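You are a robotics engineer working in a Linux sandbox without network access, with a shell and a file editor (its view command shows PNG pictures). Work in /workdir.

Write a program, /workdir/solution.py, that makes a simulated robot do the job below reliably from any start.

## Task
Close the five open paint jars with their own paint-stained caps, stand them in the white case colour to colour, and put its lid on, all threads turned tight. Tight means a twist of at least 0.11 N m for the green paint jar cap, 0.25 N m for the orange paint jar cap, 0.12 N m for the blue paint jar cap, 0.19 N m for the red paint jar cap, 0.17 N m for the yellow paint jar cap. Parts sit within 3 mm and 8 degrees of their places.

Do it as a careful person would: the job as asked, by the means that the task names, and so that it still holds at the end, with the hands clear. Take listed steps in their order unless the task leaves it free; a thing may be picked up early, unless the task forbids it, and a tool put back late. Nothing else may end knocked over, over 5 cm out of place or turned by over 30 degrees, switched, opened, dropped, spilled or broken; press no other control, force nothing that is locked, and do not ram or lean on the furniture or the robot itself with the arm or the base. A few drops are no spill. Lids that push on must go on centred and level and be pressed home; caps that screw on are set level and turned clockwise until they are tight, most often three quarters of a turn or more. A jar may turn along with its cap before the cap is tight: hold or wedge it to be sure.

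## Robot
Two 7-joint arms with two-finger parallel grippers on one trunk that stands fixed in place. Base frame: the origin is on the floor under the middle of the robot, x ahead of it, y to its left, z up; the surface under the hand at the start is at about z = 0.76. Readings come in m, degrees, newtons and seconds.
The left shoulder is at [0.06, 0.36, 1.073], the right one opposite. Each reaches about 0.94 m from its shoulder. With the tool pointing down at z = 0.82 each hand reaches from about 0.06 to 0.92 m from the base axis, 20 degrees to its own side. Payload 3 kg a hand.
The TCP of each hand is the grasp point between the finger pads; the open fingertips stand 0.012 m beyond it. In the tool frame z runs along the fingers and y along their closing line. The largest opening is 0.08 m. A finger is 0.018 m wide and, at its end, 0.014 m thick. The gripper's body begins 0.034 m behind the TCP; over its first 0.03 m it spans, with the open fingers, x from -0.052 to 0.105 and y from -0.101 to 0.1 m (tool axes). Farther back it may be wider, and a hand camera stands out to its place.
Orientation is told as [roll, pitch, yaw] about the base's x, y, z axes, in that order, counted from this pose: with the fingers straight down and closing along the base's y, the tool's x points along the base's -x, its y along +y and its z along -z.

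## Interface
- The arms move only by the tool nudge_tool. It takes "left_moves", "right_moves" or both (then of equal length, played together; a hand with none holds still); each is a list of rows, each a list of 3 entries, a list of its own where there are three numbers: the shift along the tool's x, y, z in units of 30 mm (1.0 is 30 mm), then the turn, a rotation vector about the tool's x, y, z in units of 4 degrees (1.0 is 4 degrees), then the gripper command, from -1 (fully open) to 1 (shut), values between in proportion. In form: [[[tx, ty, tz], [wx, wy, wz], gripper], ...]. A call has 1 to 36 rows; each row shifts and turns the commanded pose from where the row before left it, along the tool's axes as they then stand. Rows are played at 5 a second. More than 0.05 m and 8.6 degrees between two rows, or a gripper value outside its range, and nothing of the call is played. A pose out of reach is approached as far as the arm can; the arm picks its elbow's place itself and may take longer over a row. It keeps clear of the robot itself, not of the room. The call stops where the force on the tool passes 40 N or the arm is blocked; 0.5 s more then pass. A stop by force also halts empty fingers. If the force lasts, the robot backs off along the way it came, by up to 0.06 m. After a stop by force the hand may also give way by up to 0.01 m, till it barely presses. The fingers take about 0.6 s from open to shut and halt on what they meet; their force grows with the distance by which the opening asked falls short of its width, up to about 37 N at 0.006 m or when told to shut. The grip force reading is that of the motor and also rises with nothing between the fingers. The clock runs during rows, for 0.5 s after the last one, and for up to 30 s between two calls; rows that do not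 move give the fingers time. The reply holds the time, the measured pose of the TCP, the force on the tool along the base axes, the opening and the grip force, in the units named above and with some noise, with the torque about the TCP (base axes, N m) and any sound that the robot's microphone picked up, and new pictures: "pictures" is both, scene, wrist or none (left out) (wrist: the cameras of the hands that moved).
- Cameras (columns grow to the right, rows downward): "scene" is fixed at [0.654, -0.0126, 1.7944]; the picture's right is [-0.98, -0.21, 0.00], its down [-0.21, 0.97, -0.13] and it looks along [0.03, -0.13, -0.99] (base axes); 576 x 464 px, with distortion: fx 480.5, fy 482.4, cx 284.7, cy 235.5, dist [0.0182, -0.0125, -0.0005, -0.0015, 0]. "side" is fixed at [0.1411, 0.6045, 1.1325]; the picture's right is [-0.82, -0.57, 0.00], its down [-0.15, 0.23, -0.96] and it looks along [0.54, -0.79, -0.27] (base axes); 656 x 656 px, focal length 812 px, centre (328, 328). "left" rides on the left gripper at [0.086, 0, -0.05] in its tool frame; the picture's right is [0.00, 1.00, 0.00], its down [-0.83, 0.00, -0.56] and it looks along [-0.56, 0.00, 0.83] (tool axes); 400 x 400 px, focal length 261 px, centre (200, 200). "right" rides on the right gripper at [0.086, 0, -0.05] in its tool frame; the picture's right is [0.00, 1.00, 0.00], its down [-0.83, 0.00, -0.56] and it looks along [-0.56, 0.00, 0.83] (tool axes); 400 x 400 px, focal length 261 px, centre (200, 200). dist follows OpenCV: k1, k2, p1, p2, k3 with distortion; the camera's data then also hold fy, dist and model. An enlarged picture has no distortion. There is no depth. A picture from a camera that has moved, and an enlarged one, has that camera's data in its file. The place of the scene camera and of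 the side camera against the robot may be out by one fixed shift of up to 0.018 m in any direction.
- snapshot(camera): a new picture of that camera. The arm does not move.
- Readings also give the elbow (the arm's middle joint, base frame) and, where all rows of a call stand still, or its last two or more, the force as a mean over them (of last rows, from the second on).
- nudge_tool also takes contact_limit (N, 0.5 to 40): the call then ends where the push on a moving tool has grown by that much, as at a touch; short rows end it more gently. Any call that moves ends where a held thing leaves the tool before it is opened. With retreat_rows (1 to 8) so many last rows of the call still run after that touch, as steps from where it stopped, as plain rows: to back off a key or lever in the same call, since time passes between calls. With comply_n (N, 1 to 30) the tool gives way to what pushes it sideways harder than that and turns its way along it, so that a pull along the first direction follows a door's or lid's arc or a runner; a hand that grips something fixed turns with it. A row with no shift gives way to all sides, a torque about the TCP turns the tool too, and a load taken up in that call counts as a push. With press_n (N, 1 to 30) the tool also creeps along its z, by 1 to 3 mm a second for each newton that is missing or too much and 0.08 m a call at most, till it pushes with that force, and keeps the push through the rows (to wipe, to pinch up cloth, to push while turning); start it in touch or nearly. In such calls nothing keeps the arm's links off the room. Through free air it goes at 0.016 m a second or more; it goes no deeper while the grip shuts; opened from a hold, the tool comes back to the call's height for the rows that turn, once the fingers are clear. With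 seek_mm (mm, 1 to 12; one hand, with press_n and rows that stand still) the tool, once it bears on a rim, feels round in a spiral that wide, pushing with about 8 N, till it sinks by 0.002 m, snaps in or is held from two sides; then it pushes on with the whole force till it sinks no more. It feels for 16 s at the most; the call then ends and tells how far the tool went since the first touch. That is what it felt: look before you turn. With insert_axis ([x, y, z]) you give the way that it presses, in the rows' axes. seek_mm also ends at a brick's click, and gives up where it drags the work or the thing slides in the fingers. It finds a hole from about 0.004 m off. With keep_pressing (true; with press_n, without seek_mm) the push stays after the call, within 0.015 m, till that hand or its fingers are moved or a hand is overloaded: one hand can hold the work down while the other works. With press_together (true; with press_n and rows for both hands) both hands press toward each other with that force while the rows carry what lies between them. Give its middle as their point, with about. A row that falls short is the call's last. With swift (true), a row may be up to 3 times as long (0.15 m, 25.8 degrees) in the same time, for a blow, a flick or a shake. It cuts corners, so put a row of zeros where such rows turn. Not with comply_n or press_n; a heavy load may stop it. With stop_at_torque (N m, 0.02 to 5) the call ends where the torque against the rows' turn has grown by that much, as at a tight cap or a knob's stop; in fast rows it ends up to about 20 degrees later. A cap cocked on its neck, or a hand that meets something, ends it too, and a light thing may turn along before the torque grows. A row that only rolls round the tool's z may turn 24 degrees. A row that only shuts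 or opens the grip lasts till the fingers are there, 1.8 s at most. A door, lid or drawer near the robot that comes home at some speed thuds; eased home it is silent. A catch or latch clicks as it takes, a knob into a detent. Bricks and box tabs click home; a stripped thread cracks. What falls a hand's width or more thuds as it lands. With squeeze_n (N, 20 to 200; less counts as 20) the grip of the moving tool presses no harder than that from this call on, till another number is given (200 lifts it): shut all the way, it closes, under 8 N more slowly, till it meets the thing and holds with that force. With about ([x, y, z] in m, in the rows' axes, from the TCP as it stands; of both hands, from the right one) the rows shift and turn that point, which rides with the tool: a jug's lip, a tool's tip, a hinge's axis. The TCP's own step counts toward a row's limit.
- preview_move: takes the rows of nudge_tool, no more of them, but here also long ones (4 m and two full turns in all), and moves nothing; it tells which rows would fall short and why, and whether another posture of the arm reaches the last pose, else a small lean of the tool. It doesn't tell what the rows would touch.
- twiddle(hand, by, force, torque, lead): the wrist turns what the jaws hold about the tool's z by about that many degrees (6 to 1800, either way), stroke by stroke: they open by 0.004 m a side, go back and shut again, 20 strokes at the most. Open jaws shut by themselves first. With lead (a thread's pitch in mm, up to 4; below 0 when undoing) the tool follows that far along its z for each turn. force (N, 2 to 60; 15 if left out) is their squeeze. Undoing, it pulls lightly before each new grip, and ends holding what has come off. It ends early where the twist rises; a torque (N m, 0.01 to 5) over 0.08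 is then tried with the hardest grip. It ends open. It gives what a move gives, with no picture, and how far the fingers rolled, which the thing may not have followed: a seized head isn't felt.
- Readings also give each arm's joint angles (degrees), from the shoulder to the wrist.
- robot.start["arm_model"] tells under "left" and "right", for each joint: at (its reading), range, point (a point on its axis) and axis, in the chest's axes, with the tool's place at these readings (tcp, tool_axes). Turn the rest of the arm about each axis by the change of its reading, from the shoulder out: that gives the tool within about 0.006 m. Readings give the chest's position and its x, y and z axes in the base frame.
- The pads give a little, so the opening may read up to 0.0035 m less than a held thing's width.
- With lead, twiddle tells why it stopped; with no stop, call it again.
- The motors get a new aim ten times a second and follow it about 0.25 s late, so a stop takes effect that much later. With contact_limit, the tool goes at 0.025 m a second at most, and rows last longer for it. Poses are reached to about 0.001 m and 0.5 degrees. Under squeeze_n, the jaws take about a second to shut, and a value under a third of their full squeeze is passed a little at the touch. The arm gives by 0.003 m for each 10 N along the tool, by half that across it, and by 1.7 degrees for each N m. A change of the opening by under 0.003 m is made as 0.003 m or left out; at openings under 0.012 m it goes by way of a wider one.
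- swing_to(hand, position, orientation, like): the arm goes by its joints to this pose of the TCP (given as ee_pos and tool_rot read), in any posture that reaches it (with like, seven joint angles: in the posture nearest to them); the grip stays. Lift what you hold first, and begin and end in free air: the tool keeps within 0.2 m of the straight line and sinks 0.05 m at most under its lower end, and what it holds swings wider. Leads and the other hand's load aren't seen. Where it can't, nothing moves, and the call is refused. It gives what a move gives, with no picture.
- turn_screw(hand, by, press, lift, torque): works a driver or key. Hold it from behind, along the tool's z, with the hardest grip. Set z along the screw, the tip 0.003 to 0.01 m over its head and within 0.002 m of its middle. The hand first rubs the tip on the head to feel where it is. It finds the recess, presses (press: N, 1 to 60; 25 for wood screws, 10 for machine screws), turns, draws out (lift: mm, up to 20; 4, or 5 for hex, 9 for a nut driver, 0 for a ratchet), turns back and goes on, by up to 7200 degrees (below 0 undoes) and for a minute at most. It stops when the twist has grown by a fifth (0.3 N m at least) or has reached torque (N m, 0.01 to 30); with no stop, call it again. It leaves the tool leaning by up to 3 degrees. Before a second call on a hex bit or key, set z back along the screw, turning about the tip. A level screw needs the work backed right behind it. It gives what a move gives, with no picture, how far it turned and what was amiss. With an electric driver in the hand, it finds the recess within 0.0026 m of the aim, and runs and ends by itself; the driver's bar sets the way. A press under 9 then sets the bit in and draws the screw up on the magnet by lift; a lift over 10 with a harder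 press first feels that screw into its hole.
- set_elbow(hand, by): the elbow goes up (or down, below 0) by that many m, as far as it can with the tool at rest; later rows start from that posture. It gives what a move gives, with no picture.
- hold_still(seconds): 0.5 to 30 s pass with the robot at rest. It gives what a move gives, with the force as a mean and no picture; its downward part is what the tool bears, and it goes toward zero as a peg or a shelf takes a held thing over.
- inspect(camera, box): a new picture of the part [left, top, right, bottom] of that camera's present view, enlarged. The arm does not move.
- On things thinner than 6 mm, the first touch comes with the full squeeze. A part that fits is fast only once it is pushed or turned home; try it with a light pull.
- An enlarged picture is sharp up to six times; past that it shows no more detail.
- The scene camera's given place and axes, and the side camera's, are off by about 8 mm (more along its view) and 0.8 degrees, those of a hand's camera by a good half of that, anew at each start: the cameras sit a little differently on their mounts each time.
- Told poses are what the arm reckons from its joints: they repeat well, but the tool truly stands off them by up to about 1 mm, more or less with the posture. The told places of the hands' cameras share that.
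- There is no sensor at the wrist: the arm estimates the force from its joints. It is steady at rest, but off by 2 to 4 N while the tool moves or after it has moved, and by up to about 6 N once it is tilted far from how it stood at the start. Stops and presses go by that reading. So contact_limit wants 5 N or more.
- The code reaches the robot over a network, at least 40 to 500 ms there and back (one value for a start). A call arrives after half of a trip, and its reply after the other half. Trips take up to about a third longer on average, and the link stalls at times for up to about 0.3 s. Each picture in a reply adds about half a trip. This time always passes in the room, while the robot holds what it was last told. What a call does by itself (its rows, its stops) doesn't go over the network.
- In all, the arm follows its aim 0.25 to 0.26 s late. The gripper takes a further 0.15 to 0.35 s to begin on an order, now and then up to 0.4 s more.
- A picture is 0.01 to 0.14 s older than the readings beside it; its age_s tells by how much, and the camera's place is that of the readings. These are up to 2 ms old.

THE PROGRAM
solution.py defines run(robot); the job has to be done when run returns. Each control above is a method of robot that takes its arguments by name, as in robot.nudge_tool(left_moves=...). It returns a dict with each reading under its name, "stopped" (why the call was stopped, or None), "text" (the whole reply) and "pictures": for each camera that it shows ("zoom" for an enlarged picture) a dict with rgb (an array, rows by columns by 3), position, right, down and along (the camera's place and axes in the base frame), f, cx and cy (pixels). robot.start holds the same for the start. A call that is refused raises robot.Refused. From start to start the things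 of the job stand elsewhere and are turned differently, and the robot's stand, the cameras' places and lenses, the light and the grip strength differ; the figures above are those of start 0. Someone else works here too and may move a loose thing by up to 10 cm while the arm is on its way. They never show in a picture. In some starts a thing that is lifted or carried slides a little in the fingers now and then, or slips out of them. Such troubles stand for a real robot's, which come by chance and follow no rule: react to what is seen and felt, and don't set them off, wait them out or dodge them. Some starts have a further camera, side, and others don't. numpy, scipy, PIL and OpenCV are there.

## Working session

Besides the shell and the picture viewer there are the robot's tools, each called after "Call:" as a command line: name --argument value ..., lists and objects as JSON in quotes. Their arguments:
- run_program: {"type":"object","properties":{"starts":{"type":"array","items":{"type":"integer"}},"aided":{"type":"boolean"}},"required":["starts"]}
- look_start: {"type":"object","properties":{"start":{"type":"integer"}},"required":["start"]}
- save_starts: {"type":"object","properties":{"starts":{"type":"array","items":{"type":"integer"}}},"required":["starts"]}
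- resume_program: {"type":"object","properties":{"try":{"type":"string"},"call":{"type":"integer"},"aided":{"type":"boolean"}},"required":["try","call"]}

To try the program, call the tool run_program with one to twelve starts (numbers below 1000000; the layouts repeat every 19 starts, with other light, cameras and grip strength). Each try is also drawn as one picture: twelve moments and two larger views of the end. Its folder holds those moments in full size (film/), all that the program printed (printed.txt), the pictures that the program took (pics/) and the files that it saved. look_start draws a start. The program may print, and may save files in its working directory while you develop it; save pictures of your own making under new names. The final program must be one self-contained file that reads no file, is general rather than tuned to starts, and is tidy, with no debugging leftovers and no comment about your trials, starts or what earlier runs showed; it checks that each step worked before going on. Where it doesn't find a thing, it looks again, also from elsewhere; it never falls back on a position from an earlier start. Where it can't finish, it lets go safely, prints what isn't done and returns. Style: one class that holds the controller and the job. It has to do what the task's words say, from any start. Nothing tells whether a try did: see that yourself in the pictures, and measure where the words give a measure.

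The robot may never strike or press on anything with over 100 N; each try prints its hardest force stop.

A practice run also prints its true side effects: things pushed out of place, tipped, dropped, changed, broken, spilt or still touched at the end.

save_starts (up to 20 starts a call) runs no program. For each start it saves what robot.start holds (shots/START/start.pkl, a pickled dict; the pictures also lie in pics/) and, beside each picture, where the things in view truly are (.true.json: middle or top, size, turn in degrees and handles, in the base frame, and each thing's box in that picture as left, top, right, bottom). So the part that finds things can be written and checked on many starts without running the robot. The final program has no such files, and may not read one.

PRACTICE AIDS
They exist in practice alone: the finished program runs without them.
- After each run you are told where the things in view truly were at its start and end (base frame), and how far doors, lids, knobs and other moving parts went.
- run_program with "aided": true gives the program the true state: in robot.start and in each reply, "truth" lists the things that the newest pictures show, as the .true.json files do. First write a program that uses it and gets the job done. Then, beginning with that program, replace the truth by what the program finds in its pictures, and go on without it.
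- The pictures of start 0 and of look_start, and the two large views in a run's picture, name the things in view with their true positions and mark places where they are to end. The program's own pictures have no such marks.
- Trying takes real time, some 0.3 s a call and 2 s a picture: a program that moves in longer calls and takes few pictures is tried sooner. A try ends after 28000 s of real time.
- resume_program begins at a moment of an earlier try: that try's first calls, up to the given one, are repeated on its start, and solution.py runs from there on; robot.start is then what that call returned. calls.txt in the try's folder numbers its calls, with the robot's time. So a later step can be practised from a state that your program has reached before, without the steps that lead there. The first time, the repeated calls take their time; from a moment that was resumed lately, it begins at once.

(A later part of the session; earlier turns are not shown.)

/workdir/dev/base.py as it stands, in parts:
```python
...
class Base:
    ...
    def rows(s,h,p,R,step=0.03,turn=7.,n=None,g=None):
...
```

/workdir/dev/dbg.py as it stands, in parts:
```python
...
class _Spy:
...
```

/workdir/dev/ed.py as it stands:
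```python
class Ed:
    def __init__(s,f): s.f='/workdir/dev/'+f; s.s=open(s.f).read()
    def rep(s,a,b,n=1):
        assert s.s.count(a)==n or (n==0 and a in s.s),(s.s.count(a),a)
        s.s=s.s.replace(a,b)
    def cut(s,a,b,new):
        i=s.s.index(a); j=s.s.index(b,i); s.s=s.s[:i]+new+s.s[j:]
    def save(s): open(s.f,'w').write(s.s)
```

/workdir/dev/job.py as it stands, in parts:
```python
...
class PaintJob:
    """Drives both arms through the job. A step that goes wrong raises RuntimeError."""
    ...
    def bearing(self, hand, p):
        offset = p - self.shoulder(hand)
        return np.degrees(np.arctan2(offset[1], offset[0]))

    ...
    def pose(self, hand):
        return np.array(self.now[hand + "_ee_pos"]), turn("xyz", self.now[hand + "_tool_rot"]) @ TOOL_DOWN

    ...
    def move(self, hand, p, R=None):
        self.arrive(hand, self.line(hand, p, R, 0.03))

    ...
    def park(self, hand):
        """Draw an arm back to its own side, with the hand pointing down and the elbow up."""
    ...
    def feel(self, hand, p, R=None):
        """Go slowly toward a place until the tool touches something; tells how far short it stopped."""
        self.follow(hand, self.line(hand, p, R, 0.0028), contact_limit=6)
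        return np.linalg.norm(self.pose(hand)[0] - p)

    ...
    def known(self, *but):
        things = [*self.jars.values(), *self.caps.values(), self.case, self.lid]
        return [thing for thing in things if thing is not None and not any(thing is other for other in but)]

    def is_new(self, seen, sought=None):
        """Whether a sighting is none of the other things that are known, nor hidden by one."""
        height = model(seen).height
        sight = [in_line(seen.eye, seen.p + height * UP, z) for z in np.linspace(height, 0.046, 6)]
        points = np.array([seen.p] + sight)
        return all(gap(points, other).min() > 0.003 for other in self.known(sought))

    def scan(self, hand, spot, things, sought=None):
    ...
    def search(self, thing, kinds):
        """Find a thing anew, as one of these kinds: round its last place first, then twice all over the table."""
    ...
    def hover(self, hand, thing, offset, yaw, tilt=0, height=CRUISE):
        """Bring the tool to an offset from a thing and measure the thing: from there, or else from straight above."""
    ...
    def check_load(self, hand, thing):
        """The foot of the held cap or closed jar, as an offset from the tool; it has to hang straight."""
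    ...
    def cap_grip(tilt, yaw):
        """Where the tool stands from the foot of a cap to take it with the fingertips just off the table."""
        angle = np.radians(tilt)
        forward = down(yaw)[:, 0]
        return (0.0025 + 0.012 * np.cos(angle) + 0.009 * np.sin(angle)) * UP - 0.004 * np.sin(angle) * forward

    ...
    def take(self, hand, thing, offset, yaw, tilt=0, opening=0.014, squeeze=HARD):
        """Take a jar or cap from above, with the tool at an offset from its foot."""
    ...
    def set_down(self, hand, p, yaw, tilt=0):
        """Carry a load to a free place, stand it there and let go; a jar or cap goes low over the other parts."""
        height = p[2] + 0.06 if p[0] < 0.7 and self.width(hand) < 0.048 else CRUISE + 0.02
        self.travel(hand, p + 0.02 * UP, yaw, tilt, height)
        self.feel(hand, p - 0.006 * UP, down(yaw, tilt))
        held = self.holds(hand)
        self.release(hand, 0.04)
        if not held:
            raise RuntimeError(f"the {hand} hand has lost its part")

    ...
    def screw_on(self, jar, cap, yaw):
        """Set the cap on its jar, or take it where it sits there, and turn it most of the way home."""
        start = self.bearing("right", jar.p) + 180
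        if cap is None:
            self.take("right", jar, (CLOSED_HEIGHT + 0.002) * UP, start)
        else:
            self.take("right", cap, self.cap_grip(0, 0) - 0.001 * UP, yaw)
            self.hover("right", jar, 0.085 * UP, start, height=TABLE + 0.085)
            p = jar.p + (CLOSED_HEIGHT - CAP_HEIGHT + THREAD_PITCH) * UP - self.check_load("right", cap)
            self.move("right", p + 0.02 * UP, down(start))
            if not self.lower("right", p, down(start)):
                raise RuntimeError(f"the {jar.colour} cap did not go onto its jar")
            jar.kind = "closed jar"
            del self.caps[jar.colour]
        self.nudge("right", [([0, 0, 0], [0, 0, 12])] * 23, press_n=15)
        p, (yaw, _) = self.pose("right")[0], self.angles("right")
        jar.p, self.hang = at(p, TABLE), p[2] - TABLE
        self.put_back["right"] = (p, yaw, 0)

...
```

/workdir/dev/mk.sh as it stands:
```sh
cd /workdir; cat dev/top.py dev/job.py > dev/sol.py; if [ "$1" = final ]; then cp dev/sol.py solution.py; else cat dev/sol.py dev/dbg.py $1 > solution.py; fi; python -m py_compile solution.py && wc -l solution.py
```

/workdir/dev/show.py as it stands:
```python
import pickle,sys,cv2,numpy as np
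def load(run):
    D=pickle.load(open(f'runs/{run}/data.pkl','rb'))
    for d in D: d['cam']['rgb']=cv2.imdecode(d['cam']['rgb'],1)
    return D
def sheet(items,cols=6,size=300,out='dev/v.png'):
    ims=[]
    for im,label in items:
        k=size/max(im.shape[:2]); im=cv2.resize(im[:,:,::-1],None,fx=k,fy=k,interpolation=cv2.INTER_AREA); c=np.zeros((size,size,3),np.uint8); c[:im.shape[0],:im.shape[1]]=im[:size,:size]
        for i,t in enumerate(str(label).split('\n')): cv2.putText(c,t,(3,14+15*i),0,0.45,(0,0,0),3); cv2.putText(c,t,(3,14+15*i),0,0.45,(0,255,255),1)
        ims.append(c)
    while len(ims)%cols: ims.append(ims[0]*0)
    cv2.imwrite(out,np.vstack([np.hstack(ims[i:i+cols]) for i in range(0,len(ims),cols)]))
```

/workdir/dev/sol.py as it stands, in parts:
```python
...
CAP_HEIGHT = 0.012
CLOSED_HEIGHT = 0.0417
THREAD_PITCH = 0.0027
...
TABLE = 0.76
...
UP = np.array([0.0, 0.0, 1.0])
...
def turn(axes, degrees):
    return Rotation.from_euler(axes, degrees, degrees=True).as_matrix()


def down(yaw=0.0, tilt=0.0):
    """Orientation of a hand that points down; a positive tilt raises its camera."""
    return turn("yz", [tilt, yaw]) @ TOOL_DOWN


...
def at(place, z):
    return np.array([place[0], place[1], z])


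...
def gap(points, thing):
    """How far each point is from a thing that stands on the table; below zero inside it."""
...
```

```bash
cd /workdir && python - <<'E'
import re,glob,numpy as np
for f in sorted(glob.glob('runs/034_*/log.txt')):
    out=[];cur=None
    for l in open(f):
        if 'TIGHTEN' in l: cur=[l.split()[4],[]]; out.append(cur)
        m=re.search(r'twist yawR (\S+) left (\S+)',l)
        if m and cur: cur[1].append(float(m.group(2)))
    print(f[14:19],' | '.join('%s %s'%(c[0],' '.join('%.1f'%x for x in t)) for c,t in out if t))
E
grep -A14 "TIGHTEN.*red" runs/034_start20006/log.txt | cut -c1-150;  grep -A14 "TIGHTEN.*blue" runs/034_start20004/log.txt | tail -16| cut -c1-150
```

```text
20000 o -0.0 -0.0 -0.3 -0.8 0.2 -0.6 | y 0.0 0.1 -0.3 -0.7 0.0 -0.5 | b 0.1 0.1 -0.1 -0.7 0.1 -1.1 | g 0.1 0.0 -0.1 -1.0 0.1 -0.8 | r 0.1 0.0 0.0 -0.6 0.1 -1.1
20001 y 0.4 0.3 0.0 -0.7 0.3 -0.6 | b 0.0 -0.1 -0.1 -0.9 0.2 -0.8 | o 0.1 0.1 -0.1 -0.7 0.2 -0.5 | r -0.2 -0.2 -0.5 -1.4 -0.2 -1.0 | g -0.2 -0.2 -0.4 -1.5 -0.2 -1.0
20002 y -0.1 -0.1 -0.3 -1.2 -0.2 -1.1 | o 0.2 0.2 0.0 -0.3 0.5 -0.5 | r 0.2 0.2 -0.2 -0.6 -0.0 -1.1 | b -0.0 -0.1 -0.3 -1.0 -0.2 -1.2 | g 0.0 0.0 -0.1 -1.1 -0.0 -0.9
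20003 y -0.4 -0.4 -0.5 -1.1 -0.4 -1.0 | b -0.0 0.1 -0.2 -1.2 0.0 -1.4 | r -0.1 -0.1 -0.3 -0.8 0.0 -1.2 | o -0.1 -0.1 -0.5 -1.6 -0.1 -1.3 | g -0.1 -0.1 -0.1 -1.0 -0.0 -1.2
20004 o 0.1 -0.0 -0.3 -0.8 0.1 -1.4 | y 0.2 0.1 -0.2 -1.0 0.2 -1.7 | g -0.1 -0.1 -0.2 -1.7 0.1 -1.1 | r 0.1 0.1 -0.1 -1.5 0.1 -1.1 | b -1.8 -2.0 -1.3 -0.7 -0.1 -1.3
20005 r 0.1 0.1 -0.3 -0.7 0.0 -0.9 | o -0.0 -0.0 -0.4 -0.9 0.1 -1.2 | y -0.0 -0.0 -0.2 -0.8 0.1 -1.2 | g -0.0 -0.1 -0.3 -0.9 -0.1 -1.1 | b -0.5 -0.5 -0.7 -0.9 -0.5 -1.5 -1.4
20006 y 0.1 -0.0 -0.3 -0.9 -0.0 -0.7 | r -0.4 -0.4 -0.3 -1.1 -0.4 -5.7 | b 0.0 0.0 -0.3 -1.4 -0.2 -1.7 | o -0.2 -0.1 -0.5 -1.0 -0.1 -1.1 | g 0.1 -0.0 -0.2 -1.3 -0.0 -1.5
20007 y 0.1 -0.0 -0.2 -0.8 0.1 -0.3 -0.4 -0.5 -0.9 | r 0.2 0.5 -0.1 -0.6 0.1 -0.4 | o 0.0 0.0 -0.5 -1.1 0.1 -0.3 | g 0.4 0.4 0.2 -0.2 0.4 -0.7 | b -0.2 -0.2 -0.2 -0.9 -0.2 -1.0
20008 y 0.3 0.3 0.1 -0.6 0.3 -0.3 | r 0.0 0.1 -0.2 -0.8 0.0 -1.0 | g 0.0 -0.1 -0.3 -1.1 0.0 -1.0 | o -0.1 0.0 -0.5 -1.2 0.1 -0.5 -0.8 | b -0.0 -0.1 -0.2 -0.6 -0.0 -0.7
20009 y 0.2 0.2 -0.1 -0.9 0.2 -1.1 | g -0.4 -0.4 -0.5 -1.2 -0.3 -1.2 | r 0.1 0.0 -0.3 -1.1 0.0 -1.4 | b 0.3 0.3 0.0 -0.8 0.3 -0.3 | o -0.1 -0.2 -0.6 -1.2 -0.1 -0.6 -0.7
20010 y 0.0 0.0 -0.2 -0.7 0.0 -0.9 | b 0.1 0.2 -0.0 -0.4 0.2 -0.8 | r 0.1 0.1 -0.0 -0.4 0.1 -0.8 -0.9 | o 0.4 0.2 -0.1 -0.6 0.4 -0.7 | g 0.0 0.0 -0.2 -0.5 0.0 -0.5
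20011 r 0.1 0.1 -0.1 -0.8 0.0 -1.3 | o 0.3 0.3 0.1 -0.5 0.3 -0.4 | y -0.1 -0.2 -0.4 -1.3 -0.1 -1.1 | b 0.4 0.4 0.2 -0.7 0.4 -0.9 | g -0.1 -0.0 -0.2 -1.1 -0.0 -0.7
 332.3 TIGHTEN call 184 red closed jar [ 0.6674 -0.0868] 0 [51.9, 47.1, -31.0, 98.0, 32.6, 44.0, 76.6]
 340.2   fit measure_aloft moved [ 1.6  0.1 -1.1] turn [-0.2  0.8 -0. ] sup 0.84
 340.2   load [ 0.2  0.1 -0.4]
 352.8   feel tighten<close_jar<clos left short 0.4 [ 0.4002 -0.029   0.8828] False
 354.7   clasp left 0.03 0.0288 40.4
 356.4   twist yawR 115 left -0.40 [1.8, 1.2, -1.6]
 358.1   twist yawR 90 left -0.40 [2.3, 0.7, -1.4]
 359.8   twist yawR 66 left -0.30 [3.0, -0.6, -1.9]
 361.5   twist yawR 41 left -1.10 [5.5, 0.2, -1.4]
 364.8   twist yawR 140 left -0.40 [1.1, 2.5, 0.8]
 366.0   clasp right 0.03 0.029 39.7
 367.7   twist yawR 116 left -5.70 [-0.4, 0.8, -2.6]
 383.1   feel set_down<tighten<close right short 5.7 [ 0.667  -0.086   0.8033] True
 404.0   fit study moved [-0.2  0.3  0. ] turn [0. 0. 0.] sup 0.83
 404.0   fit study moved [ 0.2 -0.   0. ] turn [0. 0. 0.] sup 0.76
 924.4   clasp right 0.033 0.0313 42.6
 929.7 TIGHTEN call 506 blue closed jar [ 0.6176 -0.0552] 0 [73.1, 52.9, -49.1, 103.8, 52.7, 49.1, 65.0]
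 937.5   fit measure_aloft moved [-0.1 -0.   0.2] turn [0.1 0.6 0. ] sup 0.88
 937.5   load [ 0.1 -0.   0.1]
 947.9   feel tighten<close_jar<clos left short 1.2 [ 0.4004 -0.0285  0.8854] False
 949.7   clasp left 0.03 0.0284 42.7
 951.6   twist yawR 115 left -1.80 [1.0, 0.7, -3.0]
 953.3   twist yawR 90 left -2.00 [2.1, 0.1, -1.3]
 955.0   twist yawR 65 left -1.30 [1.1, -3.3, -1.4]
 956.7   twist yawR 39 left -0.70 [3.5, -4.5, -1.7]
 959.5   twist yawR 140 left -0.10 [1.3, -0.3, 0.2]
 960.8   clasp right 0.033 0.0313 42.3
 962.5   twist yawR 116 left -1.30 [0.3, -4.7, 0.3]
 979.4   feel set_down<tighten<close right short 7.3 [ 0.6177 -0.0543  0.8036] True
 981.8 READ_CASE call 531 [52.2, 35.7, -25.0, 107.3, 21.8, 41.7, -55.1]
 987.0 STOW call 534 red closed jar [0.6169 0.017 ] 0 [65.7, 26.1, -37.5, 111.2, 32.2, 66.7, 26.5]
```

```bash
cd /workdir && sed -n 186,202p runs/034_start20006/calls.txt | cut -c1-260; ls runs | sed 's/_start.*//' | sort | uniq -c | tr '\n' ' '; sed -n 140,160p runs/034_start20002/log.txt | cut -c1-170; sed -n 166,182p runs/034_start20002/log.txt | cut -c1-170
```

```text
186 340.2 s nudge_tool
187 340.5 s inspect
188 341.8 s nudge_tool
189 346.8 s swing_to
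190 349.0 s nudge_tool
191 349.9 s nudge_tool
192 352.8 s nudge_tool
193 354.7 s nudge_tool
194 356.4 s nudge_tool
195 358.1 s nudge_tool
196 359.8 s nudge_tool
197 361.5 s nudge_tool
198 363.1 s nudge_tool
199 364.8 s nudge_tool
200 366.0 s nudge_tool
201 367.7 s nudge_tool
202 369.0 s nudge_tool
      1 002       1 003       1 004       1 005       1 006       1 007       1 008       1 009       1 010       8 011      10 012       1 013       3 014       1 015       1 016       1 017       1 018       1 019       5 020       6 021      12 022       6 023      12 024       3 025       6 026       1 027       1 028       1 029       1 030       4 031       2 032       2 033      12 034  560.8   feel take<turn_over<close_j right short 1.2 [ 0.8386 -0.3316  0.7759] False
 562.3   clasp right 0.03 0.0288 18.2
 577.9   fit measure_aloft moved [ 1.  -0.5 -1.2] turn [-0.7 -0.  -0.5] sup 0.74
 581.1   feel hand_over<turn_over<cl left short 0.9 [ 0.4004 -0.028   0.9137] False
 582.7   clasp left 0.03 0.0288 17.9
 597.1   feel set_down<hand_over<tur left short 5.9 [ 0.4001 -0.0304  0.7739] True
 604.0 SCREW_ON call 338 green open jar [0.6135 0.0464] 0 green cap [ 0.4  -0.03] 0 150 [0.6, -25.7, -0.7, 159.5, -0.5, 46.1, -69.5]
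 608.5   measure green cap [ 0.3986 -0.0294] 0 [-1.4  0.6  0. ] [0.86, 0.86] 
 613.7   feel take<screw_on<close_ja right short 1.1 [ 0.3995 -0.0291  0.7731] False
 614.9   clasp right 0.03 0.0284 31.4
 618.2   measure green open jar [0.6155 0.0504] 0 [1.9 4.  0. ] [0.82, 0.82, 0.26, 0.26, 0.22] 
 618.2   fit measure_aloft moved [ 0.4  0.1 -0.6] turn [ 0.3  1.3 -0. ] sup 0.89
 618.2   load [-0.6  0.1 -0.2]
 622.3   feel lower<screw_on<close_j right short 12.7 [0.6158 0.0516 0.8111] True
 624.6   feel lower<screw_on<close_j right short 12.4 [0.6168 0.0513 0.8108] True
 626.9   feel lower<screw_on<close_j right short 12.7 [0.615  0.0502 0.8111] True
 629.2   feel lower<screw_on<close_j right short 12.7 [0.6156 0.0494 0.8111] True
 631.5   feel lower<screw_on<close_j right short 12.7 [0.6162 0.0522 0.8111] True
 634.7   feel lower<screw_on<close_j right short 12.6 [0.6172 0.0503 0.811 ] True
 636.9   feel lower<screw_on<close_j right short 12.3 [0.6159 0.0509 0.8106] True
 640.1   feel lower<screw_on<close_j right short 12.8 [0.6183 0.0509 0.8112] True
 651.8 MISHAP 375 the green cap did not go onto its jar ['close_jar', 'screw_on'] [22.9, -27.5, -24.2, 158.8, -15.1, 47.9, 11.3] [18.4, 47.3, 21.3, 91.1, -21.5, 45.7, -16
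 659.4   feel set_down<clear_hands<c right short 5.5 [ 0.3986 -0.0289  0.773 ] True
 666.1 SEARCH call 383 green open jar [0.6155 0.0504] 0 ['closed jar', 'lying jar', 'open jar'] [-2.6, -25.5, 2.8, 159.3, 1.6, 46.3, -71.4]
 672.1   scan right [0.6155 0.0504] zooms 1 [('open jar', [0.616, 0.05], 0.63, 104)]
 680.1   measure green open jar [0.6173 0.0512] 0 [1.4 1.3 0. ] [0.78, 0.78, 0.78] 
 685.0 SEARCH call 394 green cap [ 0.3986 -0.0294] 0 ['cap, mouth up', 'cap'] [-5.0, -25.6, 5.5, 159.4, 3.2, 46.0, -72.2]
 689.4   scan right [ 0.3986 -0.0294] zooms 1 [('cap', [0.397, -0.031], 0.6, None)]
 694.6   measure green cap [ 0.3977 -0.029 ] 0 [1.2 1.6 0. ] [0.72, 0.72, 0.72] 
 717.3   fit study moved [-0.1  0.4  0. ] turn [0. 0. 0.] sup 0.66
 717.3 plan ('blue', 140, 20) fixed 11.8 caps 20.0 [('green', 'ap', [0.398, -0.029]), ('blue', 'up', [0.889, -0.305])]
 717.3 MAKE_ROOM call 421 blue open jar [ 0.6358 -0.1502] 0 [-11.1, 60.3, 29.2, 52.5, -30.6, 63.3, -155.7]
 717.3 TURN_OVER call 421 blue cap, mouth up [ 0.889 -0.305] 0 140 20 [-11.1, 60.3, 29.2, 52.5, -30.6, 63.3, -155.7]
 722.4   measure blue cap, mouth up [ 0.8903 -0.3042] 0 [1.4 0.8 0. ] [0.73, 0.73, 0.73] 
 727.5   feel take<turn_over<close_j right short 0.8 [ 0.89   -0.3036  0.7767] False
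 728.9   clasp right 0.033 0.0313 18.4
 744.3   fit measure_aloft moved [ 1.6 -1.2  1.4] turn [-0.1 -0.  -0.9] sup 0.76
 747.5   feel hand_over<turn_over<cl left short 0.3 [0.4119 0.0456 0.9162] False
```

```bash
cd /workdir && cat dev/g.py | head -40; grep -n "green" runs/034_start20002/log.txt | sed -n 1,40p | cut -c1-150 | tail -14; grep -A12 "SCREW_ON call 4[0-9][0-9] green" runs/034_start20002/log.txt | cut -c1-150
```

```text
import sys,pickle,time,warnings; sys.path.insert(0,'/workdir/dev'); warnings.filterwarnings('ignore')
from sol import *
from show import sheet
np.set_printoptions(precision=2,suppress=True,linewidth=170)
def load(run):
    D=pickle.load(open(f'/workdir/runs/{run}/data.pkl','rb')); C={h:SimpleNamespace(**c) for h,c in D['camera'].items()}
    def mk(d):
        c=dict(d['cam']); c['rgb']=cv2.imdecode(c['rgb'],1); return make_view((c,d['p'],d['w']),C[d['h']])
    for d in D['shots']: d['view']=lambda d=d: mk(d)
    return D['shots']
def draw(view,thing,col=(0,255,0),im=None):
    im=view.rgb.copy() if im is None else im
    sh=model(thing).outline((view.origin-thing.p)@thing.R); uv=project(view,thing.p+sh[:,:3]@thing.R.T)
    for u in uv: cv2.circle(im,(int(u[0]*8),int(u[1]*8)),5,col,-1,cv2.LINE_AA,3)
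    return im
def old(n):
    D=pickle.load(open(f'/workdir/runs/012_start{n}/data.pkl','rb'))
    for d in D: d['cam']['rgb']=cv2.imdecode(d['cam']['rgb'],1)
    C={h:calibrate([d['cam'] for d in D if d['tag'][:2]=='S'+h[0]]) for h in SIDE}
    D=[d for d in D if d['h']!='scene']
    for d in D: d['view']=lambda d=d: make_view((d['cam'],d['p'],d['w']),C[d['h']])
    return D
210: 867.1   measure green cap [ 0.3981 -0.0287] 0 [-1.5  0.6  0. ] [0.79, 0.79, 0.3, 0.19] 
213: 879.2   measure green open jar [0.6183 0.052 ] 0 [1.  0.8 0. ] [0.83, 0.83, 0.25] 
219: 893.4 TIGHTEN call 513 green closed jar [0.6191 0.0527] 0 [67.4, 54.5, -38.1, 89.0, 40.3, 50.8, 74.3]
260:1031.1 STOW call 590 green closed jar [0.6191 0.0527] 0 [49.1, 22.4, -24.8, 112.4, 20.7, 66.4, 17.3]
261:1038.2   measure green closed jar [0.6198 0.0541] 0 [0.7 1.4 0. ] [0.68, 0.68, 0.17, 0.27, 0.27] 
268:1063.6 SEARCH call 606 green closed jar [0.6198 0.0541] 0 ['closed jar', 'lying jar'] [31.2, 20.4, -5.7, 112.9, 13.4, 65.0, 21.8]
270:1079.4   measure green lying jar [ 0.5838 -0.0562] -112 [2.4 0.2 0. ] [0.63, 0.63, 0.48, 0.33, 0.22] 
271:1084.2 STOW call 616 green lying jar [ 0.5838 -0.0562] -112 [13.8, -26.2, -14.5, 159.2, -9.3, 46.5, -62.8]
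272:1084.2 STAND_UP call 616 green lying jar [ 0.5838 -0.0562] -112 [13.8, -26.2, -14.5, 159.2, -9.3, 46.5, -62.8]
273:1090.9   measure green lying jar [ 0.5833 -0.0547] -112 [-0.6  1.6  0. ] [0.65, 0.65, 0.24, 0.25, 0.25] 
277:1110.3 STAND_UP call 628 green lying jar [ 0.4  -0.03] -45 [25.9, 14.9, 16.7, 142.2, -10.7, 23.8, 6.9]
278:1116.9   measure green lying jar [ 0.3992 -0.0296] -45 [-0.8  0.4  0. ] [0.64, 0.64, 0.43] 
284:1166.1   measure green closed jar [ 0.3991 -0.0303] 0 [-0.9 -0.3  0. ] [0.69, 0.69, 0.28] 
287:1173.9   measure green well [ 0.5275 -0.1312] 0 [ 1.1 -0.1  0. ] [0.87, 0.87, 0.87, 0.53] 
 859.9 SCREW_ON call 496 green open jar [0.6173 0.0512] 0 green cap [ 0.3997 -0.0293] 0 90 [62.0, 0.8, -19.4, 142.3, -14.5, 31.8, -115.6]
 867.1   measure green cap [ 0.3981 -0.0287] 0 [-1.5  0.6  0. ] [0.79, 0.79, 0.3, 0.19] 
 872.5   feel take<screw_on<close_ja right short 0.9 [ 0.3985 -0.0291  0.7742] False
 874.3   clasp right 0.03 0.0284 31.4
 879.2   measure green open jar [0.6183 0.052 ] 0 [1.  0.8 0. ] [0.83, 0.83, 0.25] 
 879.2   fit measure_aloft moved [ 0.5  0.2 -0.7] turn [-0.3  1.9  0. ] sup 0.91
 879.2   load [-0.6  0.2 -0.2]
 883.1   feel lower<screw_on<close_j right short 12.1 [0.6186 0.0521 0.8118] True
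 885.4   feel lower<screw_on<close_j right short 12.6 [0.619  0.0537 0.8123] True
 888.2   feel lower<screw_on<close_j right short 6.7 [0.6176 0.0524 0.8064] True
 893.4 TIGHTEN call 513 green closed jar [0.6191 0.0527] 0 [67.4, 54.5, -38.1, 89.0, 40.3, 50.8, 74.3]
 901.0   fit measure_aloft moved [ 0.   0.2 -0.7] turn [0.4 1.  0. ] sup 0.87
 901.0   load [-0.9  0.2 -0.2]
```

```bash
cd /workdir && python - <<'E'
import re,glob,collections
C=collections.defaultdict(collections.Counter)
for f in sorted(glob.glob('runs/02[2-9]_*/log.txt')+glob.glob('runs/03*/log.txt')):
    n=0;k=None;rows=[]
    for l in open(f):
        m=re.search(r'feel lower<(\w+).*short (\S+) \[(.*)\]',l)
        if m: n+=1;k=m.group(1); rows.append((float(m.group(2)),[float(x) for x in m.group(3).split()]))
        elif n:
            C[k][n]+=1
            if n>1: print(f[5:22],k,n,[(round((r[1][0]-rows[0][1][0])*1e3,1),round((r[1][1]-rows[0][1][1])*1e3,1),r[0]) for r in rows[-1:]], rows[0])
            n=0;rows=[]
for k in C: print(k,sorted(C[k].items()))
E
```

```text
022_start63/log.t put_lid_on 13 [(-1.7, 2.5, 11.7)] (12.1, [0.5031, -0.1652, 0.8081])
022_start63/log.t put_lid_on 13 [(-0.7, 1.9, 12.3)] (17.1, [0.5017, -0.1653, 0.8131])
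022_start63/log.t put_lid_on 13 [(-1.3, 1.2, 12.2)] (13.1, [0.502, -0.1653, 0.8091])
022_start63/log.t put_lid_on 13 [(-1.5, 1.1, 13.2)] (18.7, [0.5012, -0.1668, 0.8147])
022_start65/log.t screw_on 3 [(-1.2, -0.7, 6.4)] (12.3, [0.5654, -0.0335, 0.8108])
022_start67/log.t screw_on 5 [(0.1, 1.0, 7.1)] (12.7, [0.5661, 0.0324, 0.8112])
022_start67/log.t screw_on 4 [(-0.7, -0.8, 6.9)] (12.5, [0.566, 0.1013, 0.8114])
022_start68/log.t screw_on 3 [(-1.3, -0.9, 6.7)] (12.7, [0.5654, 0.0519, 0.812])
022_start70/log.t screw_on 2 [(-0.2, -0.9, 7.1)] (12.9, [0.5663, 0.083, 0.811])
022_start72/log.t screw_on 5 [(0.5, 0.3, 6.5)] (12.5, [0.5657, 0.1013, 0.8114])
022_start73/log.t screw_on 3 [(-1.4, -0.7, 7.0)] (12.3, [0.6159, 0.0826, 0.8111])
022_start73/log.t screw_on 3 [(-0.9, -1.4, 6.9)] (12.6, [0.6166, 0.1516, 0.8114])
022_start75/log.t set_down 13 [(1.7, -2.2, 11.3)] (11.2, [0.671, -0.1633, 0.8042])
022_start75/log.t put_lid_on 4 [(0.6, -0.3, 7.1)] (19.3, [0.5633, -0.1122, 0.8153])
023_start77/log.t screw_on 3 [(-1.4, -0.5, 6.4)] (12.1, [0.5669, -0.035, 0.8111])
023_start77/log.t screw_on 3 [(-1.6, -0.5, 6.6)] (12.4, [0.5665, 0.1006, 0.811])
023_start77/log.t stow 8 [(-0.8, -2.0, 8.4)] (17.5, [0.4563, -0.0277, 0.8144])
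023_start79/log.t screw_on 2 [(-0.1, 1.4, 6.9)] (13.2, [0.5658, 0.0138, 0.8109])
023_start81/log.t screw_on 3 [(-2.2, -0.4, 6.9)] (12.9, [0.6172, -0.1716, 0.8114])
023_start81/log.t stow 13 [(0.3, -1.7, 33.4)] (33.6, [0.5503, 0.013, 0.8311])
023_start81/log.t stow 6 [(-0.4, -1.5, 7.1)] (33.6, [0.549, 0.0134, 0.8308])
023_start82/log.t screw_on 2 [(0.9, 0.0, 7.0)] (12.7, [0.6148, -0.2712, 0.8112])
023_start86/log.t screw_on 13 [(0.6, 2.8, 13.2)] (12.9, [0.5658, 0.1004, 0.8114])
023_start86/log.t stow 13 [(0.5, -2.5, 33.4)] (33.4, [0.4788, -0.0575, 0.8296])
023_start86/log.t stow 13 [(1.2, -2.8, 33.1)] (33.2, [0.4784, -0.0585, 0.8308])
023_start86/log.t stow 13 [(0.1, -2.7, 33.2)] (33.1, [0.472, -0.0959, 0.8291])
023_start86/log.t stow 13 [(-0.3, -1.6, 33.2)] (33.2, [0.4723, -0.0969, 0.8302])
023_start86/log.t stow 13 [(0.6, -2.0, 33.2)] (33.3, [0.4717, -0.096, 0.8304])
023_start86/log.t stow 13 [(0.2, -2.4, 33.1)] (33.3, [0.4717, -0.0955, 0.8295])
024_start101/log. screw_on 2 [(0.6, 0.8, 8.4)] (14.5, [0.6132, -0.0689, 0.812])
024_start11012/lo screw_on 6 [(1.2, -0.8, 7.0)] (12.5, [0.5651, -0.0849, 0.8116])
024_start11012/lo put_lid_on 2 [(-1.1, 2.1, 6.3)] (18.3, [0.4597, -0.1272, 0.8143])
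024_start2003/log screw_on 13 [(0.6, 3.5, 6.7)] (12.4, [0.5656, 0.0298, 0.8104])
024_start2003/log screw_on 3 [(-2.0, -0.8, 6.1)] (11.9, [0.5667, 0.1008, 0.81])
024_start3004/log screw_on 4 [(-0.2, -2.1, 6.7)] (12.5, [0.566, 0.1012, 0.8119])
024_start3004/log screw_on 3 [(-1.7, 0.0, 6.8)] (12.6, [0.5674, -0.1715, 0.8121])
024_start4005/log screw_on 3 [(-1.5, 0.2, 6.8)] (12.3, [0.5651, 0.0312, 0.8109])
024_start6007/log screw_on 3 [(-1.1, -0.3, 6.9)] (12.1, [0.5663, 0.1504, 0.8114])
024_start7008/log screw_on 2 [(-0.1, 0.7, 6.6)] (12.6, [0.6154, 0.1509, 0.8116])
024_start8009/log screw_on 3 [(-0.6, -0.8, 6.9)] (12.8, [0.5664, -0.0357, 0.8121])
025_start1002/log screw_on 4 [(-0.5, -1.4, 7.2)] (13.1, [0.615, -0.017, 0.811])
025_start7008/log screw_on 4 [(-0.8, -1.5, 6.1)] (11.9, [0.6147, 0.0838, 0.8112])
026_start115/log. screw_on 3 [(-0.9, -1.8, 6.4)] (12.4, [0.5649, -0.0354, 0.8113])
026_start116/log. screw_on 3 [(-0.9, -0.7, 6.5)] (12.6, [0.565, 0.1009, 0.8115])
026_start117/log. screw_on 3 [(-0.3, -1.2, 6.8)] (12.4, [0.5657, 0.151, 0.8116])
026_start118/log. screw_on 4 [(0.7, -1.3, 7.1)] (12.9, [0.6649, -0.085, 0.8122])
026_start123/log. screw_on 4 [(0.0, -0.6, 7.7)] (13.5, [0.6655, -0.2707, 0.8116])
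026_start123/log. screw_on 4 [(0.1, -1.4, 7.3)] (13.3, [0.6652, 0.002, 0.8118])
026_start123/log. put_lid_on 13 [(0.5, 4.2, 47.1)] (47.1, [0.5751, -0.2115, 0.8431])
026_start123/log. put_lid_on 13 [(0.3, 3.9, 46.0)] (45.9, [0.5745, -0.2121, 0.8419])
026_start123/log. put_lid_on 13 [(0.4, 5.6, 46.5)] (46.5, [0.5743, -0.2139, 0.8425])
030_start123/log. put_lid_on 5 [(-1.1, 1.4, 9.5)] (19.1, [0.5763, -0.2132, 0.8151])
031_start117/log. screw_on 7 [(-1.4, 0.1, 7.1)] (12.2, [0.5647, 0.0814, 0.8105])
031_start117/log. screw_on 3 [(-1.2, -0.1, 7.0)] (12.7, [0.5668, 0.15, 0.8102])
031_start117/log. screw_on 3 [(-1.3, -0.4, 7.5)] (12.4, [0.4067, -0.2095, 0.8111])
032_start136/log. screw_on 5 [(-1.3, 0.0, 6.6)] (13.0, [0.567, 0.0826, 0.8108])
032_start144/log. screw_on 3 [(-1.0, -1.4, 6.9)] (12.7, [0.5671, -0.2206, 0.8109])
032_start144/log. screw_on 2 [(0.8, 0.1, 7.1)] (12.2, [0.3768, -0.2193, 0.8097])
033_start136/log. screw_on 2 [(0.1, 1.0, 7.3)] (12.9, [0.566, 0.0804, 0.8112])
033_start136/log. screw_on 3 [(-0.4, -0.4, 7.0)] (13.2, [0.4006, -0.159, 0.8116])
033_start136/log. screw_on 3 [(-0.2, -0.1, 6.8)] (12.2, [0.5665, -0.1223, 0.8105])
033_start148/log. screw_on 3 [(-1.5, 1.1, 7.0)] (13.0, [0.5661, -0.1715, 0.8112])
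033_start148/log. screw_on 2 [(0.2, -0.7, 6.9)] (12.8, [0.5663, 0.0343, 0.8118])
034_start20001/lo screw_on 4 [(0.9, -0.2, 7.1)] (12.3, [0.566, 0.1506, 0.8102])
034_start20002/lo screw_on 6 [(-0.3, -0.8, 6.9)] (12.6, [0.616, -0.2209, 0.81])
034_start20002/lo screw_on 4 [(-0.5, -0.3, 7.1)] (13.2, [0.6169, -0.0853, 0.812])
034_start20002/lo screw_on 13 [(1.2, 0.9, 12.4)] (12.7, [0.6158, 0.0516, 0.8111])
034_start20002/lo screw_on 3 [(-1.0, 0.3, 6.7)] (12.1, [0.6186, 0.0521, 0.8118])
034_start20003/lo put_lid_on 2 [(2.1, 1.2, 7.1)] (17.9, [0.4607, -0.0703, 0.8139])
034_start20004/lo screw_on 13 [(1.0, 1.1, 7.0)] (12.4, [0.6154, 0.1509, 0.8112])
034_start20004/lo screw_on 5 [(-0.7, 0.6, 7.3)] (13.0, [0.6161, 0.0151, 0.8109])
034_start20005/lo screw_on 2 [(1.4, -0.8, 7.3)] (13.1, [0.6165, -0.0838, 0.811])
034_start20006/lo screw_on 3 [(-1.0, -0.4, 6.8)] (12.7, [0.6655, -0.2218, 0.8107])
034_start20006/lo screw_on 2 [(0.8, 0.3, 6.9)] (12.3, [0.6656, 0.051, 0.8116])
034_start20008/lo screw_on 2 [(1.1, -0.4, 7.0)] (13.0, [0.5661, -0.0346, 0.8131])
034_start20009/lo screw_on 4 [(0.0, -1.4, 6.8)] (12.7, [0.566, -0.1712, 0.8113])
034_start20011/lo screw_on 2 [(1.2, -0.2, 7.0)] (12.9, [0.6664, 0.0506, 0.8114])
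set_down [(1, 124), (13, 1)]
screw_on [(1, 234), (2, 12), (3, 23), (4, 10), (5, 4), (6, 2), (7, 1), (13, 4)]
stow [(1, 267), (6, 1), (8, 1), (13, 7)]
put_lid_on [(1, 41), (2, 2), (4, 1), (5, 1), (13, 7)]
```

```bash
cd /workdir && cat > dev/low.py <<'E'

class Low(Dbg):
    def lower2(s, hand, p, R, new):
        rings = [(0.0011, angle) for angle in (0, 180, 120, 300, 60, 240)] + [(0.002, angle) for angle in range(30, 360, 60)]
        for n, (aside, angle) in enumerate([(0, 0)] + rings):
            place = p + aside * R @ turn("z", angle)[:, 0]
            if aside:
                lifted = s.pose(hand)[0] + 0.004 * UP
                if new: s.move(hand, lifted, R)
                s.move(hand, at(place, lifted[2]), R)
            PaintJob.feel(s, hand, place - 0.007 * UP, R)
            if s.pose(hand)[0][2] - p[2] < 0.003: return n + 1
        return 99
    def screw_on(s, jar, cap, yaw):
        start = s.bearing("right", jar.p) + 180
        s.take("right", cap, s.cap_grip(0, 0) - 0.001 * UP, yaw)
        for i in range(32):
            s.hover("right", jar, 0.085 * UP, start, height=TABLE + 0.085)
            if i: print('   jar moved', ((jar.p - before) * 1000)[:2].round(1))
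            before = jar.p
            off = (0.0012 if i < 16 else 0.002) * turn('z', 45 * (i // 2) + 10)[:, 0]
            p = jar.p + (CLOSED_HEIGHT - CAP_HEIGHT + THREAD_PITCH) * UP - s.check_load("right", cap) + off
            s.move("right", p + 0.02 * UP, down(start))
            print('new' if i % 2 else 'old', (off * 1000)[:2].round(1), s.lower2("right", p, down(start), i % 2), end='')
            s.move("right", s.pose("right")[0] + 0.02 * UP)
        raise SystemError
def run(robot):
    j = _job[0] = Low(_Spy(robot))
    try: j.run()
    except SystemError: pass
E
sh dev/mk.sh dev/low.py
```

```text
1602 solution.py
```

Call:
run_program --starts '[20002]'

```text
start 20002: the program ran to its end; ended at 187 s after 132 calls; force stops 6, the hardest at 67 N; side effects: jar yellow/cap is still touched; picture: runs/035_start20002/film.png
truly, at the start (base frame, m): paint case middle [0.529, -0.092, 0.769], turned -94.0 degrees; red paint jar middle [0.615, -0.086, 0.779], turned -90.0 degrees; orange paint jar middle [0.615, -0.222, 0.779], turned -90.0 degrees; yellow paint jar middle [0.615, -0.018, 0.779], turned -90.0 degrees; green paint jar middle [0.615, 0.05, 0.779], turned -90.0 degrees; blue paint jar middle [0.638, -0.147, 0.779], turned -89.0 degrees; paint case lid middle [0.599, 0.165, 0.782], turned 176.0 degrees; red paint jar cap middle [0.808, -0.352, 0.766], turned -90.0 degrees; orange paint jar cap middle [0.834, -0.302, 0.766], turned -90.0 degrees; yellow paint jar cap middle [0.808, -0.285, 0.766], turned -90.0 degrees; green paint jar cap middle [0.838, -0.333, 0.766], turned -90.0 degrees; blue paint jar cap middle [0.89, -0.304, 0.766], turned -89.0 degrees; glue gun trigger middle [0.651, -0.382, 0.78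], slid to -0.0 (shut 0.0, open 0.014); glue gun middle [0.666, -0.366, 0.782], turned 7.0 degrees; glue gun stand middle [0.73, -0.385, 0.79], turned to 0.0 degrees (shut 0.0, open 80.0); toy wheel middle [0.734, -0.188, 0.763], turned -90.0 degrees
truly, at the end (base frame, m): paint case middle [0.529, -0.092, 0.769], turned -94.0 degrees; red paint jar middle [0.615, -0.086, 0.779], turned -90.0 degrees; orange paint jar middle [0.615, -0.222, 0.779], turned -90.0 degrees; yellow paint jar middle [0.403, -0.161, 0.779], turned 150.0 degrees; green paint jar middle [0.615, 0.05, 0.779], turned -90.0 degrees; blue paint jar middle [0.638, -0.147, 0.779], turned -89.0 degrees; paint case lid middle [0.599, 0.165, 0.782], turned 176.0 degrees; red paint jar cap middle [0.808, -0.352, 0.766], turned -90.0 degrees; orange paint jar cap middle [0.834, -0.302, 0.766], turned -90.0 degrees; yellow paint jar cap middle [0.403, -0.161, 0.798], turned 75.0 degrees; green paint jar cap middle [0.838, -0.333, 0.766], turned -90.0 degrees; blue paint jar cap middle [0.89, -0.304, 0.766], turned -89.0 degrees; sponge middle [0.56, 0.29, 0.776]; sanding block middle [0.565, 0.47, 0.775], turned -96.0 degrees; glue gun trigger middle [0.651, -0.382, 0.78], slid to -0.0 (shut 0.0, open 0.014); toy wheel middle [0.734, -0.188, 0.763], turned -90.0 degrees
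truly, parts that move: glue gun trigger slides from 0 (shut) to 14 (open) mm: -0 at the start, -0 to -0 on the way, -0 at the end; glue gun stand turns from 0 (shut) to 80 (open) degrees: 0 at the start, 0 to 0 on the way, 0 at the end; steel box lid turns from 0 (shut) to 105 (open) degrees: -0 at the start, -0 to -0 on the way, -0 at the end; rear axle turns from 0 (shut) to 360 (open) degrees: 0 at the start, 0 to 0 on the way, 0 at the end
old [1.2 0.2] 3165 s: the yellow open jar is not where it was
170 s: the right hand was stopped: stopped in row 1 (right hand): the force on the tool passed its limit at 49 N (the readings are from after the stop); the commanded pose is now the measured one
175 s: the right hand was stopped: stopped in row 1 (right hand): the force on the tool passed its limit at 67 N (the readings are from after the stop); the commanded pose is now the measured one
178 s: the right hand was stopped: stopped in row 1 (right hand): the force on the tool passed its limit at 48 N (the readings are from after the stop); the commanded pose is now the measured one
181 s: the right hand was stopped: stopped in row 1 (right hand): the force on the tool passed its limit at 47 N (the readings are from after the stop); the commanded pose is now the measured one
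184 s: the right hand was stopped: stopped in row 1 (right hand): the force on the tool passed its limit at 48 N (the readings are from after the stop); the commanded pose is now the measured one
186 s: the right hand was stopped: stopped in row 1 (right hand): the force on the tool passed its limit at 47 N (the readings are from after the stop); the commanded pose is now the measured one
Not done: the red jar is not closed tight; the orange jar is not closed tight; the yellow jar is not closed tight; the green jar is not closed tight; the blue jar is not closed tight; the red jar is not in the case; the orange jar is not in the case; the yellow jar is not in the case; the green jar is not in the case; the blue jar is not in the case; the lid is not on.
```

```bash
cd /workdir/dev && cat > ed10.py <<'E'
from ed import Ed
e=Ed('job.py')
e.rep('''            self.move("right", p + 0.02 * UP, down(start))
            if not self.lower("right", p, down(start)):
''','''            self.move("right", p + 0.02 * UP, down(start))
            self.put_back["right"] = (at(cap.p, p[2]), yaw, 0)  # from now on the jar may hang on the cap
            if not self.lower("right", p, down(start)):
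''')
e.rep('''        self.feel(hand, p - 0.006 * UP, down(yaw, tilt))
        held''','''        self.feel(hand, at(p, TABLE + 0.007), down(yaw, tilt))
        held''')
e.rep('''        points = np.array([seen.p] + sight)
        return all(gap(points, other).min() > 0.003 for other in self.known(sought))
''','''        own_cap = self.caps.get(sought.colour) if sought and seen.kind == "closed jar" else None
        return all(gap(np.array([seen.p] + sight), other).min() > 0.003 for other in self.known(sought, own_cap))
''')
e.save()
E
python ed10.py; cd ..; cat > dev/low.py <<'E'

class Low(Dbg):
    n = 0
    def screw_on(s, jar, cap, yaw):
        s.n += 1
        if s.n > 1 or cap is None: return super().screw_on(jar, cap, yaw)
        hand, start = 'right', s.bearing("right", jar.p) + 180
        R = down(start)
        s.take("right", cap, s.cap_grip(0, 0) - 0.001 * UP, yaw)
        for i in range(9):
            s.hover("right", jar, 0.085 * UP, start, height=TABLE + 0.085)
            if i: print('   jar moved', ((jar.p - before) * 1000)[:2].round(1))
            if i == 8: break
            before = jar.p
            sign = 1 if i % 4 < 2 else -1
            p = jar.p + (CLOSED_HEIGHT - CAP_HEIGHT + THREAD_PITCH) * UP - s.check_load("right", cap) + [0.0035, -sign * 0.003, 0]
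            s.move("right", p + 0.02 * UP, R)
            for k in range(4):
                place = p + [0, sign * 0.002 * k, 0]
                if k:
                    lifted = s.pose(hand)[0] + 0.004 * UP
                    if i % 2: s.move(hand, lifted, R)
                    s.move(hand, at(place, lifted[2]), R)
                PaintJob.feel(s, hand, place - 0.007 * UP, R)
            print('straight up' if i % 2 else 'diagonal', sign, end='')
            s.move("right", s.pose("right")[0] + 0.02 * UP)
        s.set_down('right', *s.put_back['right'])
        s.park('right')
        return super().screw_on(jar, cap, yaw)
    k = 0
    def lower(s, hand, p, R, *a, **kw):
        r = super().lower(hand, p, R, *a, **kw)
        s.k += 1
        if s.k in (1, 3): return False
        if s.k == 5: s.move(hand, p + 0.02 * UP)
        return r
    def screw_fail(s): pass
    def stow_jars(s): print('tight', s.tight); raise SystemError
def run(robot):
    j = _job[0] = Low(_Spy(robot))
    try: j.run()
    except SystemError: pass
E
sed -i '/if s.k == 5/d;/screw_fail/d' dev/low.py; sh dev/mk.sh dev/low.py
```

```text
1613 solution.py
```

Call:
run_program --starts '[20002]'

```text
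start 20002: the program ran to its end; ended at 1109 s after 662 calls; force stops 0; side effects: none; picture: runs/036_start20002/film.png
truly, at the start (base frame, m): paint case middle [0.529, -0.092, 0.769], turned -94.0 degrees; red paint jar middle [0.615, -0.086, 0.779], turned -90.0 degrees; orange paint jar middle [0.615, -0.222, 0.779], turned -90.0 degrees; yellow paint jar middle [0.615, -0.018, 0.779], turned -90.0 degrees; green paint jar middle [0.615, 0.05, 0.779], turned -90.0 degrees; blue paint jar middle [0.638, -0.147, 0.779], turned -89.0 degrees; paint case lid middle [0.599, 0.165, 0.782], turned 176.0 degrees; red paint jar cap middle [0.808, -0.352, 0.766], turned -90.0 degrees; orange paint jar cap middle [0.834, -0.302, 0.766], turned -90.0 degrees; yellow paint jar cap middle [0.808, -0.285, 0.766], turned -90.0 degrees; green paint jar cap middle [0.838, -0.333, 0.766], turned -90.0 degrees; blue paint jar cap middle [0.89, -0.304, 0.766], turned -89.0 degrees; glue gun trigger middle [0.651, -0.382, 0.78], slid to -0.0 (shut 0.0, open 0.014); glue gun middle [0.666, -0.366, 0.782], turned 7.0 degrees; glue gun stand middle [0.73, -0.385, 0.79], turned to 0.0 degrees (shut 0.0, open 80.0); toy wheel middle [0.734, -0.188, 0.763], turned -90.0 degrees
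truly, at the end (base frame, m): paint case middle [0.529, -0.092, 0.769], turned -94.0 degrees; red paint jar middle [0.433, 0.024, 0.779], turned -24.0 degrees; orange paint jar middle [0.618, -0.219, 0.779], turned 80.0 degrees; yellow paint jar middle [0.398, -0.032, 0.779], turned -44.0 degrees; green paint jar middle [0.617, 0.05, 0.779], turned 54.0 degrees; blue paint jar middle [0.644, -0.14, 0.779], turned 56.0 degrees; paint case lid middle [0.599, 0.165, 0.782], turned 176.0 degrees; red paint jar cap middle [0.433, 0.024, 0.795], turned -44.0 degrees; orange paint jar cap middle [0.618, -0.219, 0.795], turned -69.0 degrees; yellow paint jar cap middle [0.398, -0.032, 0.795], turned -121.0 degrees; green paint jar cap middle [0.617, 0.05, 0.795], turned -73.0 degrees; blue paint jar cap middle [0.644, -0.14, 0.795], turned -34.0 degrees; toy wheel middle [0.734, -0.188, 0.763], turned -90.0 degrees; toy wheel middle [0.746, -0.172, 0.763], turned -65.0 degrees; toy wheel middle [0.757, -0.189, 0.763], turned -40.0 degrees; toy wheel middle [0.812, -0.104, 0.808], turned -80.0 degrees
truly, parts that move: glue gun trigger slides from 0 (shut) to 14 (open) mm: -0 at the start, -0 to -0 on the way, -0 at the end; glue gun stand turns from 0 (shut) to 80 (open) degrees: 0 at the start, 0 to 0 on the way, 0 at the end; steel box lid turns from 0 (shut) to 105 (open) degrees: -0 at the start, -0 to -0 on the way, -0 at the end; rear axle turns from 0 (shut) to 360 (open) degrees: 0 at the start, 0 to 0 on the way, 0 at the end
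diagonal 1   jar moved [1.  1.3]
straight up 1   jar moved [0.2 0.2]
diagonal -1   jar moved [-0.3 -0.5]
straight up -1   jar moved [0.3 0.8]
diagonal 1   jar moved [ 0.6 -0.2]
straight up 1   jar moved [0.1 0.2]
diagonal -1   jar moved [0.1 0.4]
straight up -1   jar moved [0.6 0.4]
296 s: the yellow cap did not go onto its jar
675 s: the red cap did not go onto its jar
tight {'red', 'yellow', 'orange', 'blue', 'green'}
```

```bash
cd /workdir && sh dev/mk.sh final && awk 'length>120' solution.py | wc -l && grep -nE "truth|open\(|pickle|print\(|#" solution.py | cut -c1-150 && md5sum solution.py
```

```text
1499 solution.py
0
19:TWIST = dict(red=0.19, orange=0.25, yellow=0.17, green=0.11, blue=0.12)  # N m that count as tight
22:SIZES = ("red", "blue")  # one colour for each size of cap
26:WELLS = 0.038 * np.arange(-2, 3)  # along the case
29:LID_GRIP = 0.037  # above its lower side
32:SURE = 0.55  # share of the outline of the case or the lid that leaves no doubt
40:WRIST_GIVE = 1.7  # degrees for each N m
41:GENTLE, HARD = 20, 200  # squeeze, N
44:         for hand, side in SIDE.items()}  # pointing at the other hand, camera below
48:# ---------------------------------------------------------------- geometry
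155:# ---------------------------------------------------------------- outline models
156:# An outline is an array with one row of place and direction for each of its points.
280:# ---------------------------------------------------------------- pictures
555:# ---------------------------------------------------------------- the robot and its job
565:        self.put_back = {}  # for each hand, the pose in which its load may be set down
566:        self.hang = 0.0  # how far the foot of the last load is below the tool
570:        self.handled = []  # the things that a mishap in the present step may have shifted
571:        self.grips_tried = []  # colour, yaw and tilt of the grips on caps so far
572:        self.grips_blocked = []  # thing and yaw of the grips that met something
573:        self.tries = {}  # for each colour, how many more mishaps its jar and cap are allowed
579:    # ------------------------------------------------------------ kinematics
635:    # ------------------------------------------------------------ motion
777:    # ------------------------------------------------------------ looking
961:        if abs(top[2] - expected[2]) < 0.002:  # the height of the grip is known better than the distance is seen
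984:    # ------------------------------------------------------------ planning
1082:    # ------------------------------------------------------------ steps of the job
1203:            self.put_back["right"] = (at(cap.p, p[2]), yaw, 0)  # from now on the jar may hang on the cap
1397:    # ------------------------------------------------------------ the whole job
1409:                self.put_back[hand] = (at(self.spare_spot(hand), place[2]), -90 * SIDE[hand], tilt)  # should this fail
1425:            print(f"{self.now['time']:.0f} s: {mishap}")
1493:            print("Not done: " + "; ".join(undone) + ".")
1495:            print("Done: the jars are closed tight, in the case and under the lid.")
ac32716d9116c3cafc581b15aa680835  solution.py
```

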